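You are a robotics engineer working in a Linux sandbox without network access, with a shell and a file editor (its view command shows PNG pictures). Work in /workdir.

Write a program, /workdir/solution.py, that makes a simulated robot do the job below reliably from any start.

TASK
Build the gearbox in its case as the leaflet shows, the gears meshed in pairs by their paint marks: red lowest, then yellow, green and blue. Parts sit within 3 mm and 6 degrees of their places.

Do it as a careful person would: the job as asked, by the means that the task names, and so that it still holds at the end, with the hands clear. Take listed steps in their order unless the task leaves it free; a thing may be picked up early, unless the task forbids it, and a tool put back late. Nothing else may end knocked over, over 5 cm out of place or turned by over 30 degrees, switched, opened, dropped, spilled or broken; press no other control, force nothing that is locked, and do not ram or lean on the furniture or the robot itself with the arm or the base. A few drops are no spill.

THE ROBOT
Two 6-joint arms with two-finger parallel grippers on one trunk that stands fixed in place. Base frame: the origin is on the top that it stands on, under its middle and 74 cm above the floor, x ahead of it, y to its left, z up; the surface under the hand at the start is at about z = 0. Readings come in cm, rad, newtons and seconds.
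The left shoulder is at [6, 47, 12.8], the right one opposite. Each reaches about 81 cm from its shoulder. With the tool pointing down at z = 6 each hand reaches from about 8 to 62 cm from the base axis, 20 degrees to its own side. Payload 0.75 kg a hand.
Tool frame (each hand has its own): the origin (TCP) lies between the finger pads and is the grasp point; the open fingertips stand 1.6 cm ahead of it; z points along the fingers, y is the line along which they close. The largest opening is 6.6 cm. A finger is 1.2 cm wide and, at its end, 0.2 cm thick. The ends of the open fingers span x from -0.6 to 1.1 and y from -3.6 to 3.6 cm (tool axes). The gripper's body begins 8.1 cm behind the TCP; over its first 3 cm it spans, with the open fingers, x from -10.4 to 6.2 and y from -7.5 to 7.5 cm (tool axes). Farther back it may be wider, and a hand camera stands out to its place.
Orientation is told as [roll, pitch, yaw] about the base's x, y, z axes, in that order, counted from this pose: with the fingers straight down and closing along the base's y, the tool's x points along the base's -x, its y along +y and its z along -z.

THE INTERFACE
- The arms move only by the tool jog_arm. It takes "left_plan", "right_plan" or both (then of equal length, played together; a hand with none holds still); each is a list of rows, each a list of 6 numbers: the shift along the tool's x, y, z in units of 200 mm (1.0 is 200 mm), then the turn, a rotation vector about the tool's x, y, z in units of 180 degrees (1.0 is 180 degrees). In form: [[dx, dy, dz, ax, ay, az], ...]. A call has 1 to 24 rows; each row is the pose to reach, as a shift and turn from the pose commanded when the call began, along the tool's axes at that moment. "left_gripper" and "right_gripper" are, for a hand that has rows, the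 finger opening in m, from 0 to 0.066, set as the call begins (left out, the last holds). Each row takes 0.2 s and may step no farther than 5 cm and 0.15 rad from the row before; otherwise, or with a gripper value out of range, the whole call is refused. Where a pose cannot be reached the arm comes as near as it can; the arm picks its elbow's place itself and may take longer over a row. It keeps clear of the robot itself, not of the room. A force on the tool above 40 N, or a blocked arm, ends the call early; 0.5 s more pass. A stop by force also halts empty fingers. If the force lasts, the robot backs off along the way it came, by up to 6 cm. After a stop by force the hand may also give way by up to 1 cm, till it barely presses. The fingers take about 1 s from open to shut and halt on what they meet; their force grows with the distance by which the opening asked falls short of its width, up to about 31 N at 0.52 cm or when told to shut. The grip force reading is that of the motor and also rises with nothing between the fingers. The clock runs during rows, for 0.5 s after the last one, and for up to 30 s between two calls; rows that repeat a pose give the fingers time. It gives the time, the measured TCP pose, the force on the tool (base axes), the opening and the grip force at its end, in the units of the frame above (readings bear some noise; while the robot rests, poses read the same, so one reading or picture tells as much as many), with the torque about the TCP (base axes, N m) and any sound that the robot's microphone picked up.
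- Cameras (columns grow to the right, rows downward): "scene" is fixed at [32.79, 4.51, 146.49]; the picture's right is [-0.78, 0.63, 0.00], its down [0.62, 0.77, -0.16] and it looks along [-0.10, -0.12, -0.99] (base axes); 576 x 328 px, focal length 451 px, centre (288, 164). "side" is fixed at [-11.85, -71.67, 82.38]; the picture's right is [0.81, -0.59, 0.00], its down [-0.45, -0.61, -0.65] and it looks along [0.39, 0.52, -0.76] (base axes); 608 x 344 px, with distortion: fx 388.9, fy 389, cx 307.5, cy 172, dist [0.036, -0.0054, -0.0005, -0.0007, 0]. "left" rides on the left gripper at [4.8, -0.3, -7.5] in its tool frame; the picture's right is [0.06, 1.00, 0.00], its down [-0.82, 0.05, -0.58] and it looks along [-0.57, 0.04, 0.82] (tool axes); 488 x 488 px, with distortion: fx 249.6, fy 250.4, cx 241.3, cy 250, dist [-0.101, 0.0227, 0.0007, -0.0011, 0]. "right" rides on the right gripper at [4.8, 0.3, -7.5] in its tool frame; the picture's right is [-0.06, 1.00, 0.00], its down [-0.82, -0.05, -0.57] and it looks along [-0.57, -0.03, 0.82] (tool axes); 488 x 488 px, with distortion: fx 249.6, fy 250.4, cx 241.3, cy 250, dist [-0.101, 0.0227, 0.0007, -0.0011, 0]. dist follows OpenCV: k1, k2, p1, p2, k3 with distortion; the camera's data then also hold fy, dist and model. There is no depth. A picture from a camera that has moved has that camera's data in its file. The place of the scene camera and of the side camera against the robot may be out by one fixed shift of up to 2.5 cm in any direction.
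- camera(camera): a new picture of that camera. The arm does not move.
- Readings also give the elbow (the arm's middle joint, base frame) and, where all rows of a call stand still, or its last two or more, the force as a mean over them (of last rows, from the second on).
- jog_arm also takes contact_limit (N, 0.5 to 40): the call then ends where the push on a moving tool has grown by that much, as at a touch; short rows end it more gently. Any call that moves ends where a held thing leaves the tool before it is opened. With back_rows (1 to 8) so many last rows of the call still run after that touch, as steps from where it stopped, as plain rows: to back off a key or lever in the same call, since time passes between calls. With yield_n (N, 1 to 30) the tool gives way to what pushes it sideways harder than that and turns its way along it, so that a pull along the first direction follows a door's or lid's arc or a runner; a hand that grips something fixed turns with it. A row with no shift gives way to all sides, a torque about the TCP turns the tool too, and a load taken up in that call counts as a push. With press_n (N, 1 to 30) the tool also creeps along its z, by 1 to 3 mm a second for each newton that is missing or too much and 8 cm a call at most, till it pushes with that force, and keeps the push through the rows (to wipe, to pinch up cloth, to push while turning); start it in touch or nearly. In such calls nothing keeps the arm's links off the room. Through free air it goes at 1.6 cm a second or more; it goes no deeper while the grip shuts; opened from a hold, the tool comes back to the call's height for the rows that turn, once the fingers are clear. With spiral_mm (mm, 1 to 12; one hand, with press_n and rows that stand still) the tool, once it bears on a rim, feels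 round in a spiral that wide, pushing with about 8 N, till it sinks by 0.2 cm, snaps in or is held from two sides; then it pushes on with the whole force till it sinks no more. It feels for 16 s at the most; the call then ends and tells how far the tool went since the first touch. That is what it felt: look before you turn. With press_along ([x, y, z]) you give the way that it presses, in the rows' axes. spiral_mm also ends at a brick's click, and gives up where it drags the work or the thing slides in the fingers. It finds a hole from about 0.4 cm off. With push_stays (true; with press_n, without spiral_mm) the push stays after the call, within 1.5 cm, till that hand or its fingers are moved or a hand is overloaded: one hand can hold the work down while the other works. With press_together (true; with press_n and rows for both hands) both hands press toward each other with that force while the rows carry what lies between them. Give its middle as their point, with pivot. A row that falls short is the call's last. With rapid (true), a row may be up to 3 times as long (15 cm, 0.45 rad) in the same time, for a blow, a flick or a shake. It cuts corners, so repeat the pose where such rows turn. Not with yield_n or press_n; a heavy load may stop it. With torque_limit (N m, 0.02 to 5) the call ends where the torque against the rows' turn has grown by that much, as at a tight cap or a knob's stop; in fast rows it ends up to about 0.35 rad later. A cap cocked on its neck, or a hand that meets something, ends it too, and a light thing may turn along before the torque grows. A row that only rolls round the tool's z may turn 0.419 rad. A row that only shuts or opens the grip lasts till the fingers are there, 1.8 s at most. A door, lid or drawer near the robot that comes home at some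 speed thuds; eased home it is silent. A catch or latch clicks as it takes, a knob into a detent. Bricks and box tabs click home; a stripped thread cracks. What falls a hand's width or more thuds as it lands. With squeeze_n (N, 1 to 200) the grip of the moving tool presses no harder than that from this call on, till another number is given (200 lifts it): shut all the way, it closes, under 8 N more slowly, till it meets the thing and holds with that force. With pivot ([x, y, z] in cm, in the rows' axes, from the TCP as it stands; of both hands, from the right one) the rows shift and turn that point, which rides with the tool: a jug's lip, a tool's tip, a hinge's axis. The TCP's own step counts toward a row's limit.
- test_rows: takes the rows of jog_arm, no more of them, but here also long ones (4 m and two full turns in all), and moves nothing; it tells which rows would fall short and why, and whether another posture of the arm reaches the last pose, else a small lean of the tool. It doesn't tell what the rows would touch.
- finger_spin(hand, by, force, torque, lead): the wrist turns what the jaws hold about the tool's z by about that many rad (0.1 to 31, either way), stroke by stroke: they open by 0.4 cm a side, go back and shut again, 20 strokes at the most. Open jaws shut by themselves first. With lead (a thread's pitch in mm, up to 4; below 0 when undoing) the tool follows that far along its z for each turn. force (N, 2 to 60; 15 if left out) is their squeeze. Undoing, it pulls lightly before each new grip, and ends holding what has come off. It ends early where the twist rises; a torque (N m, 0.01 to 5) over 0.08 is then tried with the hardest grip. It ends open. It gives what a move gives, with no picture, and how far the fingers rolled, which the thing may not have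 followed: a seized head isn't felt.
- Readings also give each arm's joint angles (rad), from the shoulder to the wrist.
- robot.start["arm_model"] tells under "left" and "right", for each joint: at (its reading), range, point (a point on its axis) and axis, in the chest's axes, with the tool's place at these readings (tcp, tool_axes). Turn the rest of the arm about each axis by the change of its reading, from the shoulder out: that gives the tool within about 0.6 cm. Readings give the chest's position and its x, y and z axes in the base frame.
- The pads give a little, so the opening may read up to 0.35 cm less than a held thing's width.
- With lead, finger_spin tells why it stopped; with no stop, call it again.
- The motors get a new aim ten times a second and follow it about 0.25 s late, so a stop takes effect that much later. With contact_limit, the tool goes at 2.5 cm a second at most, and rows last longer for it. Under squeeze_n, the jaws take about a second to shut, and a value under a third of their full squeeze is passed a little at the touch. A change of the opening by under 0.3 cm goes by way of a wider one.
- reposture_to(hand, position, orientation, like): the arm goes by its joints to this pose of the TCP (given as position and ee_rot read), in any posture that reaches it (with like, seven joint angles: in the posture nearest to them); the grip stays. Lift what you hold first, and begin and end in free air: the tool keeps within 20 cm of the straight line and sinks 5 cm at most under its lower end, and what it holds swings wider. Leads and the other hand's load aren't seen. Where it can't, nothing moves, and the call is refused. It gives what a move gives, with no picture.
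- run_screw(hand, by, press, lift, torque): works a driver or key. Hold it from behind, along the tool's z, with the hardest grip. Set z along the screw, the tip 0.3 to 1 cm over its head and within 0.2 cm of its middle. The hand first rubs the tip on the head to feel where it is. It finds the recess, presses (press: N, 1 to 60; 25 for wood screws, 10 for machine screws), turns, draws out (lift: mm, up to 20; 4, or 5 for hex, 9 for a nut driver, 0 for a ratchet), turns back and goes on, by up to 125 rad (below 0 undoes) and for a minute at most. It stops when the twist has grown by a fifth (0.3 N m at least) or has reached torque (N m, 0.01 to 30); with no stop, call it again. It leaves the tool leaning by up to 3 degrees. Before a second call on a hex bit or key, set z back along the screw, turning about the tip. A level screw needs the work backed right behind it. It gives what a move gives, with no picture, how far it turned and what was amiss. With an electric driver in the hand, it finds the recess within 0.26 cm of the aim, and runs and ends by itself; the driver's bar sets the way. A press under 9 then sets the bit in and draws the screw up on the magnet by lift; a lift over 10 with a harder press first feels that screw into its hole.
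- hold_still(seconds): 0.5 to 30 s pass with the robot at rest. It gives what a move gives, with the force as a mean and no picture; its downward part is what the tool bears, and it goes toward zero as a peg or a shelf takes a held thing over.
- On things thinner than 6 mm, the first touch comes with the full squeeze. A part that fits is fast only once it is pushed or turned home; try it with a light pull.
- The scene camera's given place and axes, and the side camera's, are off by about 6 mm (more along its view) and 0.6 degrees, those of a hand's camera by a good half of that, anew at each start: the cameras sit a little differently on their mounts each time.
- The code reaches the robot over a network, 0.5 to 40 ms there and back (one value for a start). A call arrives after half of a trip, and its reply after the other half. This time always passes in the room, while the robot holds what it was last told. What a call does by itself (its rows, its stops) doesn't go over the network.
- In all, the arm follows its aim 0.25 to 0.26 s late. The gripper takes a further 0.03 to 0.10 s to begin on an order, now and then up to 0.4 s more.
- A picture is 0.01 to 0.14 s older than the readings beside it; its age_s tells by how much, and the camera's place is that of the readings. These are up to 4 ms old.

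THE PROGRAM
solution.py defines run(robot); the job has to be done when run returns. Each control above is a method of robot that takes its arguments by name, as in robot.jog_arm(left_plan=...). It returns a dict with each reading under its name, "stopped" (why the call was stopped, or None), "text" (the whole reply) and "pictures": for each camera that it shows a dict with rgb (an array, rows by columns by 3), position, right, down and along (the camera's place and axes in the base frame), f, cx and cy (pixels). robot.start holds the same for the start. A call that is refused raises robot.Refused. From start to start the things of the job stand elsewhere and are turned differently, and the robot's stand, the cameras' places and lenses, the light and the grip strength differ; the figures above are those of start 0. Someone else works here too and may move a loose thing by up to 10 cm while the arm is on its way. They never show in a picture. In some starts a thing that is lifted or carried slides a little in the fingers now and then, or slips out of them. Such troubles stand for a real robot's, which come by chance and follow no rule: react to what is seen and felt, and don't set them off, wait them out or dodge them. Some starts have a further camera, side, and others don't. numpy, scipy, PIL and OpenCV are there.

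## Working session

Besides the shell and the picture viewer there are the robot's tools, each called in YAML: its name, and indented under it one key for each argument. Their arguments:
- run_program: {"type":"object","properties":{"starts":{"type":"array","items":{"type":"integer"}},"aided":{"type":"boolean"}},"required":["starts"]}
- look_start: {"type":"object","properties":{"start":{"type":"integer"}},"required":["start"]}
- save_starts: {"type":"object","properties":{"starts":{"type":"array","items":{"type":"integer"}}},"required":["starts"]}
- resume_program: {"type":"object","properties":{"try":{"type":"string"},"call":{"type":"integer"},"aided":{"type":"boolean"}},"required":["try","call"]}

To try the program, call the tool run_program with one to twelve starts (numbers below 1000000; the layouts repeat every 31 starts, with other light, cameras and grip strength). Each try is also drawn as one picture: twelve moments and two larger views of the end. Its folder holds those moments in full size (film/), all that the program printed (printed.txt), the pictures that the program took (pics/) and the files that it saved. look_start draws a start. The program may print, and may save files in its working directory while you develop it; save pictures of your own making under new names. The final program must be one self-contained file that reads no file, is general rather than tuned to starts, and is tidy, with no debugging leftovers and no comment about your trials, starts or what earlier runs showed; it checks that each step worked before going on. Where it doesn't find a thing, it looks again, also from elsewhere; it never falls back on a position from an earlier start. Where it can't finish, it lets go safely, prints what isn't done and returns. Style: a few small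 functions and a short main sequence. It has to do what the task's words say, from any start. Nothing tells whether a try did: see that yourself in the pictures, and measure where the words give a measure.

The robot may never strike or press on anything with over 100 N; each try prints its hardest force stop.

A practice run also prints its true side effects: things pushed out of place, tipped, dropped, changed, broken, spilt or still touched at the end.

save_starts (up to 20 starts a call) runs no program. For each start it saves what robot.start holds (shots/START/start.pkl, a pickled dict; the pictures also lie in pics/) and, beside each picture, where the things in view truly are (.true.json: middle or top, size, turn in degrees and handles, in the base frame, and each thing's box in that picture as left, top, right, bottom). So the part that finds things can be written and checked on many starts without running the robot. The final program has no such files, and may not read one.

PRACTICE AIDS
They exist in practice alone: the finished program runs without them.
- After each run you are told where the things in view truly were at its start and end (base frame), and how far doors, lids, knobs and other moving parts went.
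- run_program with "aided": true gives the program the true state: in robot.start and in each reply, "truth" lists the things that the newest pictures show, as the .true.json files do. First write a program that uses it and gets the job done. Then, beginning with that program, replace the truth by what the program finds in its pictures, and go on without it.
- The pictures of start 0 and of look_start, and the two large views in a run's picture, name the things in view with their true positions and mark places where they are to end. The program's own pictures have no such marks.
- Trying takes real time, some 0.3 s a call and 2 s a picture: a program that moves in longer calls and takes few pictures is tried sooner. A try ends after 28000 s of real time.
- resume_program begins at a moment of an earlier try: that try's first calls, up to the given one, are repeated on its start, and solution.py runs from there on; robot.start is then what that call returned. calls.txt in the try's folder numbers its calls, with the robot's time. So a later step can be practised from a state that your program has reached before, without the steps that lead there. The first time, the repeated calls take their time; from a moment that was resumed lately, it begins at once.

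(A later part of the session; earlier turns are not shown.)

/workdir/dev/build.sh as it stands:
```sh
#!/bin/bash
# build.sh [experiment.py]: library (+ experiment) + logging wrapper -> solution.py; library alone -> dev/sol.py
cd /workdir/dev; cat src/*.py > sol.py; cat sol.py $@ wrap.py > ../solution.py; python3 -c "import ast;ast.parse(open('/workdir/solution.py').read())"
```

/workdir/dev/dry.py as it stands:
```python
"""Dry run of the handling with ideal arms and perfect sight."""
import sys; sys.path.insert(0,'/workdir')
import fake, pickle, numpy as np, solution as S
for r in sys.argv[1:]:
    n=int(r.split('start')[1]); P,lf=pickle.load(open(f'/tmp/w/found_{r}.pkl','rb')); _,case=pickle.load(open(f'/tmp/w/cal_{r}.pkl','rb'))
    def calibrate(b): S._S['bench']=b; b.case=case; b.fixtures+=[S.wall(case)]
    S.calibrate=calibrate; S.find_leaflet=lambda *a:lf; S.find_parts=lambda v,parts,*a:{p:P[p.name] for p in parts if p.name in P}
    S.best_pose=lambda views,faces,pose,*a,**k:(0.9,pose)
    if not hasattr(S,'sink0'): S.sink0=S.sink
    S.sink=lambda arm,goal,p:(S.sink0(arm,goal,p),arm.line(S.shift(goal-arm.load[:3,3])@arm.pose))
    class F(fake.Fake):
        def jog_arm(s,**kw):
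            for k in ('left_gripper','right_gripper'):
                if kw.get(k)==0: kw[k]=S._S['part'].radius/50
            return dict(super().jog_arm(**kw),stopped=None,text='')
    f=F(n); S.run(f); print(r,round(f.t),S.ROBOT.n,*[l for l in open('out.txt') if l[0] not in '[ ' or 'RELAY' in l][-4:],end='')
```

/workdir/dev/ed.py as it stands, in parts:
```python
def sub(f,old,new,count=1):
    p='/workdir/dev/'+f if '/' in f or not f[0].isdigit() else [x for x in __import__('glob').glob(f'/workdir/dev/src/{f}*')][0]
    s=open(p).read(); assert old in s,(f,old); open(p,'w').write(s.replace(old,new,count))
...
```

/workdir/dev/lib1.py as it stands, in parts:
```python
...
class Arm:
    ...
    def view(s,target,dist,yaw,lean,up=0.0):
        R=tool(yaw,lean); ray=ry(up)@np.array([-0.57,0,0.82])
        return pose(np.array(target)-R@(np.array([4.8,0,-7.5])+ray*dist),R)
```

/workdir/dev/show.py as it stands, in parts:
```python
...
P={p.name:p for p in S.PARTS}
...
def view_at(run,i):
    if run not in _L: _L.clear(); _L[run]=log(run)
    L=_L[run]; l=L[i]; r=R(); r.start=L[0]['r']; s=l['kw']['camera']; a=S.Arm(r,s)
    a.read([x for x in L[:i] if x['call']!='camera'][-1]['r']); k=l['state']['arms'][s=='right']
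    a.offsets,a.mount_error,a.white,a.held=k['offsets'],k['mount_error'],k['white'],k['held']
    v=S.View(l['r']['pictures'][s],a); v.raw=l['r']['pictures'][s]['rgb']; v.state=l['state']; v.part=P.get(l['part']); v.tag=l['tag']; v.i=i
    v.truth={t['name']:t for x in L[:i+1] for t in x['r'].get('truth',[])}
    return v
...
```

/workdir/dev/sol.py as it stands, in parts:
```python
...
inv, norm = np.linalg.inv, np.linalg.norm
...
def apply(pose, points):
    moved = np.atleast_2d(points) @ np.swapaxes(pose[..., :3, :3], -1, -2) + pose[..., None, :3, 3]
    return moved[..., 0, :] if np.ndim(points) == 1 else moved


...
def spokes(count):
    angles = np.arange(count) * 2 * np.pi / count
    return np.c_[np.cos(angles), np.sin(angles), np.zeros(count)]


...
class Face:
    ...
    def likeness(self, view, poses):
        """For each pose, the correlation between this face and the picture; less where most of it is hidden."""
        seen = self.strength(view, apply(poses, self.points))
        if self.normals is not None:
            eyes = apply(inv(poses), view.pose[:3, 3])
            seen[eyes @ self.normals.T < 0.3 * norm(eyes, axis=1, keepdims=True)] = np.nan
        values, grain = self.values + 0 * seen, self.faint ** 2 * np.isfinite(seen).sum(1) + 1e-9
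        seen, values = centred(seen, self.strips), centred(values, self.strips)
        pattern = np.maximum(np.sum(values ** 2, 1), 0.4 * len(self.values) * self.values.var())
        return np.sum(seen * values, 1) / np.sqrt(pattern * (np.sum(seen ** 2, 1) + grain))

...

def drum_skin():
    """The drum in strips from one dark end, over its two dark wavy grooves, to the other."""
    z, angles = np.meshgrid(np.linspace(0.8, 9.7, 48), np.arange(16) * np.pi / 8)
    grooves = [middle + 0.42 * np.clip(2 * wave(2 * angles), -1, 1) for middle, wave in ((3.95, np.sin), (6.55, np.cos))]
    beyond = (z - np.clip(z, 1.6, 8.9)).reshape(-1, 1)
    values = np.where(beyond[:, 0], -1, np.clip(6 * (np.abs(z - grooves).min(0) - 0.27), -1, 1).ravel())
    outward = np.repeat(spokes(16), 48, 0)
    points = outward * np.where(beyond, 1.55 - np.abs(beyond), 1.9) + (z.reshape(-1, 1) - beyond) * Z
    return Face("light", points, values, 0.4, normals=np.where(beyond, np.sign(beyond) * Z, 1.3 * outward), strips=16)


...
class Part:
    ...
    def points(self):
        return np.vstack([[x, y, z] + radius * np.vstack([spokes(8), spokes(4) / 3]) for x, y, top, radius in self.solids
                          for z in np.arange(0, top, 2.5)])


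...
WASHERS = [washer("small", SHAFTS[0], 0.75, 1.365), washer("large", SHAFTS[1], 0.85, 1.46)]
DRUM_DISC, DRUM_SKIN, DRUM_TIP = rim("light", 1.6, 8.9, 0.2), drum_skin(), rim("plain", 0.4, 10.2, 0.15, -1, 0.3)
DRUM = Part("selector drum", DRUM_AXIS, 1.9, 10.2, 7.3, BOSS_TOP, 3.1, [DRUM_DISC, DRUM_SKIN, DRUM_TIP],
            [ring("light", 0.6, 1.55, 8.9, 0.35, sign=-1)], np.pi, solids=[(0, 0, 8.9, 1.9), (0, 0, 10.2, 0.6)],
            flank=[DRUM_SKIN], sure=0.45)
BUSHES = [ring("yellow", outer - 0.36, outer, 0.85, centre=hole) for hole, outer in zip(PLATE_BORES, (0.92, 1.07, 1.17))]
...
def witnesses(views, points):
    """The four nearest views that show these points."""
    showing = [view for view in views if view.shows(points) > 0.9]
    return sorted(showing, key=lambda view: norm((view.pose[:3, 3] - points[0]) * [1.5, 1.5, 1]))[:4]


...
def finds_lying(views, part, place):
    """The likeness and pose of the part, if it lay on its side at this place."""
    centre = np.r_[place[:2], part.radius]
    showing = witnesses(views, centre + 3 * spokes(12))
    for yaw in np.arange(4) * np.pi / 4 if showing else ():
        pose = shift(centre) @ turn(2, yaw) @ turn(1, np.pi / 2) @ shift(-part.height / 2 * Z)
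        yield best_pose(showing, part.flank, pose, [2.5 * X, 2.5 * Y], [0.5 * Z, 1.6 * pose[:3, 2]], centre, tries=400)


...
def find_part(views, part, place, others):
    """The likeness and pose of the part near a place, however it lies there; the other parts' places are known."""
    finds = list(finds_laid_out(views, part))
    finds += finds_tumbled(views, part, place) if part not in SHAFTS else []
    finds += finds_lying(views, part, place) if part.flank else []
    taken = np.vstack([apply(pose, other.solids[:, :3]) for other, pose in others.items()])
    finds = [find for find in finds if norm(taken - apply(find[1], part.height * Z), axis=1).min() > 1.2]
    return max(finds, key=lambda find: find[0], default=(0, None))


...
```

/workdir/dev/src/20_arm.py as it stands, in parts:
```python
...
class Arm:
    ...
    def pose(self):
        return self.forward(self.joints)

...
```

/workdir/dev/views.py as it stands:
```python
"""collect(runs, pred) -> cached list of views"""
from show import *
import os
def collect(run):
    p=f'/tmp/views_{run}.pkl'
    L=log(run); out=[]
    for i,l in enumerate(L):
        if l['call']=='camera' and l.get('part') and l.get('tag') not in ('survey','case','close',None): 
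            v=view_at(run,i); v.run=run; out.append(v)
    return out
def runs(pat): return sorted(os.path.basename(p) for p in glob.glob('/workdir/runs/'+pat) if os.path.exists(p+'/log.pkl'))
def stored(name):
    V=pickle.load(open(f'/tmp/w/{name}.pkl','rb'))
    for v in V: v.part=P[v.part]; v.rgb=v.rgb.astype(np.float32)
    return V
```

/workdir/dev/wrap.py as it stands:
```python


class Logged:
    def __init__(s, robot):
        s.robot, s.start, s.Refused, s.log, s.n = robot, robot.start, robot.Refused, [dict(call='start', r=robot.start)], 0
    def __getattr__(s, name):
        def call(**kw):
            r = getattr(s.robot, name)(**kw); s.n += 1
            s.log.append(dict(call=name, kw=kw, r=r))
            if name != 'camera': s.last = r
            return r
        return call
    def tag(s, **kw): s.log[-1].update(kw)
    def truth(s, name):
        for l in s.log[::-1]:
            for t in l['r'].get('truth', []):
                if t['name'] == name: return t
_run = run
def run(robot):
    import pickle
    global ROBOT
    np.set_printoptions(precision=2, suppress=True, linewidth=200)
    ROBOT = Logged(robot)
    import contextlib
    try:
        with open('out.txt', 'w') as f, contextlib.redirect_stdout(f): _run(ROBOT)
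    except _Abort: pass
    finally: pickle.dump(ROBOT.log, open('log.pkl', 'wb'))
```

```bash
cd /workdir/dev; python3 x10.py 021_start33 'small shaft washer' 780 860; python3 x10.py 021_start36 'selector drum' 90 130;  python3 x10.py 021_start55 'selector drum' 90 130; python3 x10.py 021_start55 'selector drum' 650 690
```

```text
[]
[101, 103, 105, 108, 110, 112, 115, 117, 119, 122, 124]
{'name': 'selector drum', 'centre': [49.4, 46.9, 1.9], 'size': [3.8, 3.8, 10.2], 'yaw': -6.0, 'tilt': 90, 'foot_top_z': [-0.8, 4.5]}
[(105, array([-2.34, -2.24, 22.19])), (103, array([-3.79, -0.11, 22.63])), (101, array([-3.36,  2.14, 22.73]))]
laid 1 0.2
   0.32 [61.9  25.66  5.1 ] [0. 0. 1.] err 24.9
tumbled 0 0.4
lying 4 3.3
   0.57 [49.03 46.92  1.9 ] [0.11 0.99 0.  ] err 0.4
   0.57 [49.02 46.92  1.9 ] [0.11 0.99 0.  ] err 0.4
   0.41 [52.88 44.98  1.9 ] [-0.45  0.89  0.  ] err 4.0
   0.30 [48.56 44.36  1.9 ] [ 0.97 -0.23  0.  ] err 2.7
best 0.57 [49.03 46.93  1.9 ] [0.11 0.99 0.  ]
[101, 103, 105, 108, 110, 112, 115, 117, 119, 122, 124, 126]
{'name': 'selector drum', 'centre': [67.2, 29.2, 1.9], 'size': [3.8, 3.8, 10.2], 'yaw': -106.0, 'tilt': 90, 'foot_top_z': [-0.4, 4.1]}
[(105, array([-14.33,   0.34,  19.15])), (101, array([-10.05,  10.96,  20.27])), (103, array([-14.19,   4.68,  20.05]))]
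laid 0 0.1
tumbled 0 0.3
lying 4 4.1
   0.80 [67.12 29.73  1.9 ] [ 0.96 -0.28  0.  ] err 0.5
   0.77 [67.43 29.66  1.9 ] [-0.96  0.28  0.  ] err 0.5
   0.58 [67.29 30.3   1.9 ] [ 0.99 -0.1   0.  ] err 1.1
   0.53 [66.89 28.55  1.9 ] [-0.85  0.53  0.  ] err 0.7
best 0.80 [67.13 29.72  1.9 ] [ 0.96 -0.29  0.  ]
[663, 665, 667, 670, 672, 676, 678, 680, 682, 684, 686]
{'name': 'selector drum', 'centre': [67.2, 29.2, 1.9], 'size': [3.8, 3.8, 10.2], 'yaw': -106.0, 'tilt': 90, 'foot_top_z': [-0.4, 4.1]}
[(667, array([-13.61,  -2.71,  20.06])), (663, array([-10.13,  11.12,  20.78])), (665, array([-14.39,   4.76,  20.88]))]
laid 0 0.1
tumbled 0 0.3
lying 4 3.2
   0.77 [67.19 29.8   1.9 ] [ 0.97 -0.25  0.  ] err 0.6
   0.77 [67.42 29.62  1.9 ] [-0.96  0.29  0.  ] err 0.5
   0.57 [67.29 30.05  1.9 ] [ 0.99 -0.12  0.  ] err 0.9
   0.45 [65.9  27.32  1.9 ] [-0.66  0.75  0.  ] err 2.3
best 0.77 [67.18 29.79  1.9 ] [ 0.97 -0.25  0.  ]Traceback (most recent call last):
  File "/workdir/dev/x10.py", line 8, in <module>
    T=V[-1].truth[name]; c=np.array(T['centre']); print(T)
      ~^^^^
IndexError: list index out of range
```

```bash
cd /workdir/dev; cat ed.py; for f in x4 x5 x6 x7 x8; do echo "--- $f"; head -c 900 $f.py; done; cat store.py
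```

```text
def sub(f,old,new,count=1):
    p='/workdir/dev/'+f if '/' in f or not f[0].isdigit() else [x for x in __import__('glob').glob(f'/workdir/dev/src/{f}*')][0]
    s=open(p).read(); assert old in s,(f,old); open(p,'w').write(s.replace(old,new,count))
def span(f,a,b,new):
    p='/workdir/dev/'+f if '/' in f or not f[0].isdigit() else [x for x in __import__('glob').glob(f'/workdir/dev/src/{f}*')][0]
    s=open(p).read(); i=s.index(a); j=s.index(b,i) if b else len(s); open(p,'w').write(s[:i]+new+s[j:])
--- x4
from views import *
from sol import *
import time
V=stored(sys.argv[1]); rows={}; t0=time.time()
for v in V[::int(sys.argv[2])]:
    p=v.part; t=v.truth[p.name]
    if t['tilt']>40 or v.tag=='after' and ('gear' in p.name): continue
    held=p.name not in v.state['places'] or v.tag=='after'
    pose=v.tool@v.arm.held if held else v.state['places'][p.name]
    s,q=measure(v,p,pose) if held else locate(v,p,pose,0.8)
    h={'gear':1.7,'washer':0.3}.get(p.name.split()[-1],p.height)
    dz=apply(q,np.r_[PLATE_MIDDLE*(p is PLATE)*.7,h/2])[2]-t['centre'][2]; tl=np.degrees(np.arccos(min(q[2,2],1)))
    rows.setdefault((p.name.split()[-1],v.tag,held),[]).append((s,dz,tl-t['tilt']))
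    if s<0.6 or abs(dz)>0.3 or abs(tl-t['tilt'])>3: print(v.run,v.i,p.name[:12],v.tag,held,'%.2f dz %+.2f tilt %.1f'%(s,dz,tl),t['tilt'])
for k,r in rows.items():
    r=np.array(r); print(k,len(r),'s',np.percentile(r[:,--- x5
from surveys import *
import cache,time
exec(open('sol.py').read().replace("    return {parts[pair[0]]","    find_parts.debug=scores,poses\n    return {parts[pair[0]]"))
ab=lambda n:''.join(w[0] for w in n.replace('marked ','').split())
for r in sys.argv[1:]:
    if r<'015': L,arms,views,case,T=cache.cached(r); sv=[v for v in views if v.tag=='survey'][:28]; built=[]
    else: sv=surveys(r)[-1]; case=sv[0].state['case']; T=sv[-1].truth; built=sv[0].state['built']
    rb=R(); rb.start=log(r)[0]['r']; b=Bench(rb); b.case=case; b.built=[p for p in PARTS if p.name in built]
    b.fixtures+=[column(case[:3,3],11,6)]+ [column(clamp, 1.3, clamp[2]) for clamp in apply(case, CLAMPS)]+[tent(find_leaflet(sv,case)[1])]
    t=time.time(); take_stock(b,sv); sc,po=find_parts.debug; parts=[p for p in PARTS+[SPARE_BLOCK] if p not in b.built]
    print(r,round(time.time()-t),'built',len(built),'plate yaw',--- x6
from cache import *; import time
exec(open('sol.py').read())
np.set_printoptions(precision=2,suppress=True,linewidth=200)
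r='014_start47'
L,arms,views,case,T=cached(r); sv=[v for v in views if v.tag=='survey'][:28]
ims=[]
for true in GEAR_PAIRS[0]:
    place=np.r_[T[true.name]['centre'][:2],0]; print(true.name,place)
    for part in GEAR_PAIRS[0]:
        for v in witnesses(sv,place+part.height*Z+part.radius*spokes(12)):
            s,P=appraise(v,part,place,0.8)
            print('  as',part.name,sv.index(v),round(s,2),np.array([f.likeness(v,P[None])[0] for f in [*part.faces,*part.traits]]),P[:2,3]-place[:2])
            if part is true:
                c=v.project(place[None]+1.4*Z)[0].astype(int); im=np.pad(np.nan_to_num(v.rgb),((50,50),(50,50),(0,0)))[c[1]+10:c[1]+90,c[0]+10:c[0]+90]; ims.append(cv2.resize(im,None,fx=3,fy=3,interpolation=cv2.INTER_CUBIC))
cv2.imwrite('/workdir/pics/a--- x7
from views import *
np.set_printoptions(precision=3,suppress=True,linewidth=200)
A=[]
for run in ['021_start31','021_start35','021_start39','021_start57','021_start45']:
    L=log(run); A+=[a['sag'] for l in L if 'state' in l for a in l['state']['arms']]
A=np.unique(np.array(A),axis=0); print(len(A)); print(np.percentile(A,[0,2,50,98,100],axis=0))
L=log('021_start33'); print([l['state']['arms'][0]['sag'] for l in L[850:] if 'state' in l])
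--- x8
from views import *
from sol import *
out=[]
for run in ['021_start36','021_start45','021_start61','021_start55','021_start37','019_start47']:
    L=log(run)
    for i,l in enumerate(L):
        if l['call']=='camera' and l.get('tag') in('close','survey'):
            t=[t for t in l['r'].get('truth',[]) if t['name']==DRUM.name]
            if t and t[0]['tilt']==90:
                v=view_at(run,i); v.run=run; p=np.array(t[0]['centre'])
                later=[x['state']['places'].get(DRUM.name) for x in L[i:] if 'state' in x and x.get('tag') not in('survey',)]
                v.est=next((q for q in later if q is not None and abs(q[2,2])<.1),None); v.p=p
                if v.shows(p+3*spokes(12))>0.9 and norm(v.pose[:3,3]-p)<48: out.append(v)
for v in out: v.part=DRUM.name; v.arm.robot=None; v.rgb=v.rgb.astype(np.float16)
pickle.dump(out,open('/tmp/w/lying.pkl','wb')); print(len(out))
"""store.py name runpat[,runpat] word[,word]"""
from views import *
out=[]
for pat in sys.argv[2].split(','):
  for run in runs(pat+'*'):
    out+=[v for v in collect(run) if any(w in v.part.name for w in sys.argv[3].split(','))]
for v in out: v.part=v.part.name; v.arm.robot=None; v.rgb=v.rgb.astype(np.float16)
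pickle.dump(out,open(f'/tmp/w/{sys.argv[1]}.pkl','wb')); print(len(out))
```

```bash
cd /workdir/dev; python3 x4.py drum 1 | tail -22; python3 - <<'EOF'
from ed import *
sub('45',"eyes = apply(inv(poses), view.pose[:3, 3])","eyes = apply(inv(poses), view.pose[:3, 3]) - self.points.mean(0)")
sub('45',"np.sign(beyond) * Z, 1.3 * outward)","np.sign(beyond) * Z, outward)")
EOF
./build.sh spy.py; echo ------; python3 x4.py drum 1 | tail -22; python3 x10.py 021_start36 'selector drum' 90 130;  python3 x10.py 021_start55 'selector drum' 90 130
```

```text
019_start38 545 selector dru hover False 0.57 dz -0.02 tilt 0.0 0
019_start38 548 selector dru hover False 0.53 dz +0.06 tilt 0.0 0
019_start38 550 selector dru hover True 0.52 dz +0.19 tilt 0.1 1
021_start39 616 selector dru after True 0.39 dz -0.01 tilt 1.2 0
021_start39 632 selector dru after True 0.39 dz -0.02 tilt 1.3 0
021_start39 647 selector dru after True 0.33 dz -0.09 tilt 1.2 0
021_start39 663 selector dru after True 0.39 dz +0.02 tilt 3.3 0
021_start39 683 selector dru after True 0.54 dz -0.07 tilt 0.4 0
021_start57 604 selector dru after True 0.51 dz -0.00 tilt 2.2 0
('drum', 'hover', False) 34 s [0.53 0.67 0.76] dz -0.07±0.09 tilt 0.0±0.0
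('drum', 'hover', True) 11 s [0.52 0.64 0.74] dz 0.02±0.08 tilt 0.1±0.5
('drum', 'fit', True) 28 s [0.64 0.7  0.74] dz -0.03±0.05 tilt -0.4±0.8
('drum', 'after', True) 12 s [0.33 0.39 0.6 ] dz -0.03±0.04 tilt 1.1±0.9
76.70022797584534
------
019_start38 545 selector dru hover False 0.57 dz -0.02 tilt 0.0 0
019_start38 548 selector dru hover False 0.53 dz +0.06 tilt 0.0 0
019_start38 550 selector dru hover True 0.52 dz +0.19 tilt 0.1 1
021_start39 616 selector dru after True 0.39 dz -0.01 tilt 1.2 0
021_start39 632 selector dru after True 0.39 dz -0.05 tilt 1.3 0
021_start39 647 selector dru after True 0.33 dz -0.08 tilt 1.2 0
021_start39 663 selector dru after True 0.37 dz -0.06 tilt 1.5 0
021_start39 683 selector dru after True 0.54 dz -0.05 tilt 0.7 0
021_start57 604 selector dru after True 0.51 dz -0.01 tilt 1.8 0
('drum', 'hover', False) 34 s [0.53 0.67 0.77] dz -0.07±0.09 tilt 0.0±0.0
('drum', 'hover', True) 11 s [0.52 0.64 0.74] dz 0.02±0.09 tilt 0.1±0.5
('drum', 'fit', True) 28 s [0.64 0.71 0.74] dz -0.03±0.05 tilt -0.3±0.7
('drum', 'after', True) 12 s [0.33 0.37 0.6 ] dz -0.03±0.03 tilt 0.9±0.5
75.36478996276855
[101, 103, 105, 108, 110, 112, 115, 117, 119, 122, 124]
{'name': 'selector drum', 'centre': [49.4, 46.9, 1.9], 'size': [3.8, 3.8, 10.2], 'yaw': -6.0, 'tilt': 90, 'foot_top_z': [-0.8, 4.5]}
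[(105, array([-2.34, -2.24, 22.19])), (103, array([-3.79, -0.11, 22.63])), (101, array([-3.36,  2.14, 22.73]))]
laid 1 0.2
   0.32 [61.89 25.65  5.1 ] [0. 0. 1.] err 24.9
tumbled 0 0.3
lying 4 3.3
   0.57 [48.97 46.92  1.9 ] [0.11 0.99 0.  ] err 0.4
   0.57 [48.97 46.91  1.9 ] [0.11 0.99 0.  ] err 0.4
   0.44 [54.61 48.56  1.9 ] [ 1. -0.  0.] err 5.5
   0.26 [51.87 47.07  1.9 ] [-0.43  0.9   0.  ] err 2.5
best 0.57 [48.96 46.92  1.9 ] [0.11 0.99 0.  ]
[101, 103, 105, 108, 110, 112, 115, 117, 119, 122, 124, 126]
{'name': 'selector drum', 'centre': [67.2, 29.2, 1.9], 'size': [3.8, 3.8, 10.2], 'yaw': -106.0, 'tilt': 90, 'foot_top_z': [-0.4, 4.1]}
[(105, array([-14.33,   0.34,  19.15])), (101, array([-10.05,  10.96,  20.27])), (103, array([-14.19,   4.68,  20.05]))]
laid 0 0.1
tumbled 0 0.2
lying 4 2.8
   0.77 [67.43 29.67  1.9 ] [-0.96  0.27  0.  ] err 0.5
   0.77 [67.15 29.75  1.9 ] [ 0.96 -0.27  0.  ] err 0.6
   0.49 [66.34 27.81  1.9 ] [-0.77  0.64  0.  ] err 1.6
   0.47 [67.37 29.92  1.9 ] [0.98 0.22 0.  ] err 0.7
best 0.77 [67.15 29.75  1.9 ] [ 0.96 -0.27  0.  ]
```

```bash
cd /workdir/dev; python3 - <<'EOF'
from ed import *
sub('45','''def drum_skin():
    """The drum in strips from one dark end, over its two dark wavy grooves, to the other."""
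    z, angles = np.meshgrid(np.linspace(0.8, 9.7, 48),''','''def drum_skin(ends):
    """The drum in strips that cross its two dark wavy grooves and run on that far over its dark ends."""
    z, angles = np.meshgrid(np.linspace(1.6 - ends, 8.9 + ends, 48),''')
sub('50',"drum_skin(), rim","drum_skin(0.8), rim")
sub('50',"flank=[DRUM_SKIN]","flank=[DRUM_SKIN, drum_skin(-0.1)]")
EOF
./build.sh spy.py;  python3 x10.py 021_start36 'selector drum' 90 130 | tail -6;  python3 x10.py 021_start55 'selector drum' 90 130 | tail -6
cat > x11.py <<'EOF'
from views import *
np.set_printoptions(precision=2,suppress=True,linewidth=200)
for run in sys.argv[1:]:
    L=log(run); I=[i for i,l in enumerate(L) if i<130 and l['call']=='camera' and l.get('tag')=='close']
    for k in range(0,len(I),3):
        V=[view_at(run,i) for i in I[k:k+3]]
        c=np.mean([v.pose[:3,3] for v in V],0)*[1,1,0]+[3,0,0]
        others={P[k]:q for k,q in V[0].state['places'].items() if k in P and k!=S.DRUM.name}
        s,p=S.find_part(V,S.DRUM,c,others); print(run,I[k],c,'%.2f'%s,p[:3,3] if s else '',p[:3,2] if s else '')
EOF
python3 x11.py 021_start36 021_start55
```

```text
lying 4 6.4
   0.72 [49.   46.91  1.9 ] [0.11 0.99 0.  ] err 0.4
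   0.72 [49.   46.91  1.9 ] [0.11 0.99 0.  ] err 0.4
   0.37 [48.57 44.34  1.9 ] [ 0.98 -0.17  0.  ] err 2.7
   0.36 [48.81 44.29  1.9 ] [-0.96  0.28  0.  ] err 2.7
best 0.72 [48.97 46.91  1.9 ] [0.12 0.99 0.  ]
lying 4 8.7
   0.82 [67.44 29.68  1.9 ] [-0.96  0.27  0.  ] err 0.5
   0.82 [67.15 29.75  1.9 ] [ 0.96 -0.27  0.  ] err 0.6
   0.73 [67.24 29.99  1.9 ] [ 0.98 -0.2   0.  ] err 0.8
   0.50 [66.9  28.74  1.9 ] [-0.83  0.55  0.  ] err 0.6
best 0.82 [67.44 29.67  1.9 ] [-0.96  0.27  0.  ]
021_start36 101 [49.24 46.83  0.  ] 0.72 [48.39 41.85  1.9 ] [0.11 0.99 0.  ]
021_start36 108 [ 47.64 -33.59   0.  ] 0.31 [ 51.59 -31.27   1.9 ] [-0.99  0.15  0.  ]
021_start36 115 [21.55 39.77  0.  ] 0.52 [20.69 15.8   0.  ] [0. 0. 1.]
021_start36 122 [-6.76  5.05  0.  ] 0.27 [-9.34 -1.52  1.9 ] [0.61 0.79 0.  ]
021_start55 101 [57.35 34.53  0.  ] 0.33 [54.64 37.65  1.9 ] [ 0.92 -0.38  0.  ]
021_start55 108 [ 50.38 -48.7    0.  ] 0.35 [ 43.89 -49.25   1.9 ] [ 0.95  0.31 -0.  ]
021_start55 115 [16.99 33.23  0.  ] 0.42 [31.94 28.28  0.  ] [0. 0. 1.]
021_start55 122 [ 42.53 -15.2    0.  ] 0.34 [43.01 10.51  0.  ] [0. 0. 1.]
```

```bash
cd /workdir/dev; python3 - <<'EOF'
from ed import *
sub('50','''    finds = [find for find in finds if norm(taken - apply(find[1], part.height * Z), axis=1).min() > 1.2]
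    return''','''    tops = [apply(pose, part.height * Z) for _, pose in finds]
    finds = [find for find, top in zip(finds, tops)
             if norm(taken - top, axis=1).min() > 1.2 and len(witnesses(views, top + 1.5 * spokes(12))) > 1]
    return''')
sub('50',"[2.5 * X, 2.5 * Y], [0.5 * Z","[3.5 * X, 3.5 * Y], [0.5 * Z")
sub('50',"centre, tries=400)","centre, tries=500)")
EOF
./build.sh spy.py; cat > x12.py <<'EOF'
from views import *
np.set_printoptions(precision=2,suppress=True,linewidth=200)
for run,c0 in (('021_start36',[49,46.9,0]),('021_start55',[67.2,29.7,0])):
    V=[view_at(run,i) for i in (101,103,105)]
    others={P[k]:q for k,q in V[0].state['places'].items() if k in P and k!=S.DRUM.name}
    for d in 3.4*S.spokes(4):
        s,p=S.find_part(V,S.DRUM,c0+d,others); print(run,d,'%.2f'%s,S.apply(p,5.1*S.Z),p[:3,2])
EOF
time python3 x12.py
```

```text
021_start36 [3.4 0.  0. ] 0.72 [48.97 46.92  1.9 ] [0.11 0.99 0.  ]
021_start36 [0.  3.4 0. ] 0.72 [48.96 46.91  1.9 ] [0.11 0.99 0.  ]
021_start36 [-3.4  0.   0. ] 0.72 [48.97 46.9   1.9 ] [0.11 0.99 0.  ]
021_start36 [-0.  -3.4  0. ] 0.72 [48.97 46.92  1.9 ] [0.12 0.99 0.  ]
021_start55 [3.4 0.  0. ] 0.82 [67.15 29.75  1.9 ] [ 0.96 -0.27  0.  ]
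021_start55 [0.  3.4 0. ] 0.82 [67.15 29.75  1.9 ] [ 0.96 -0.27  0.  ]
021_start55 [-3.4  0.   0. ] 0.82 [67.43 29.68  1.9 ] [-0.96  0.27  0.  ]
021_start55 [-0.  -3.4  0. ] 0.81 [67.15 29.75  1.9 ] [ 0.96 -0.27  0.  ]
real	1m12.836s
user	2m11.274s
sys	0m3.763s
```

```bash
cd /tmp/w; time PYTHONPATH=$PYTHONPATH:/workdir/dev python3 /workdir/dev/dry.py 013_start8 | tail -5
```

```text
013_start8 857 594 The gearbox is built.
real	0m3.206s
user	0m3.250s
sys	0m0.148s
```

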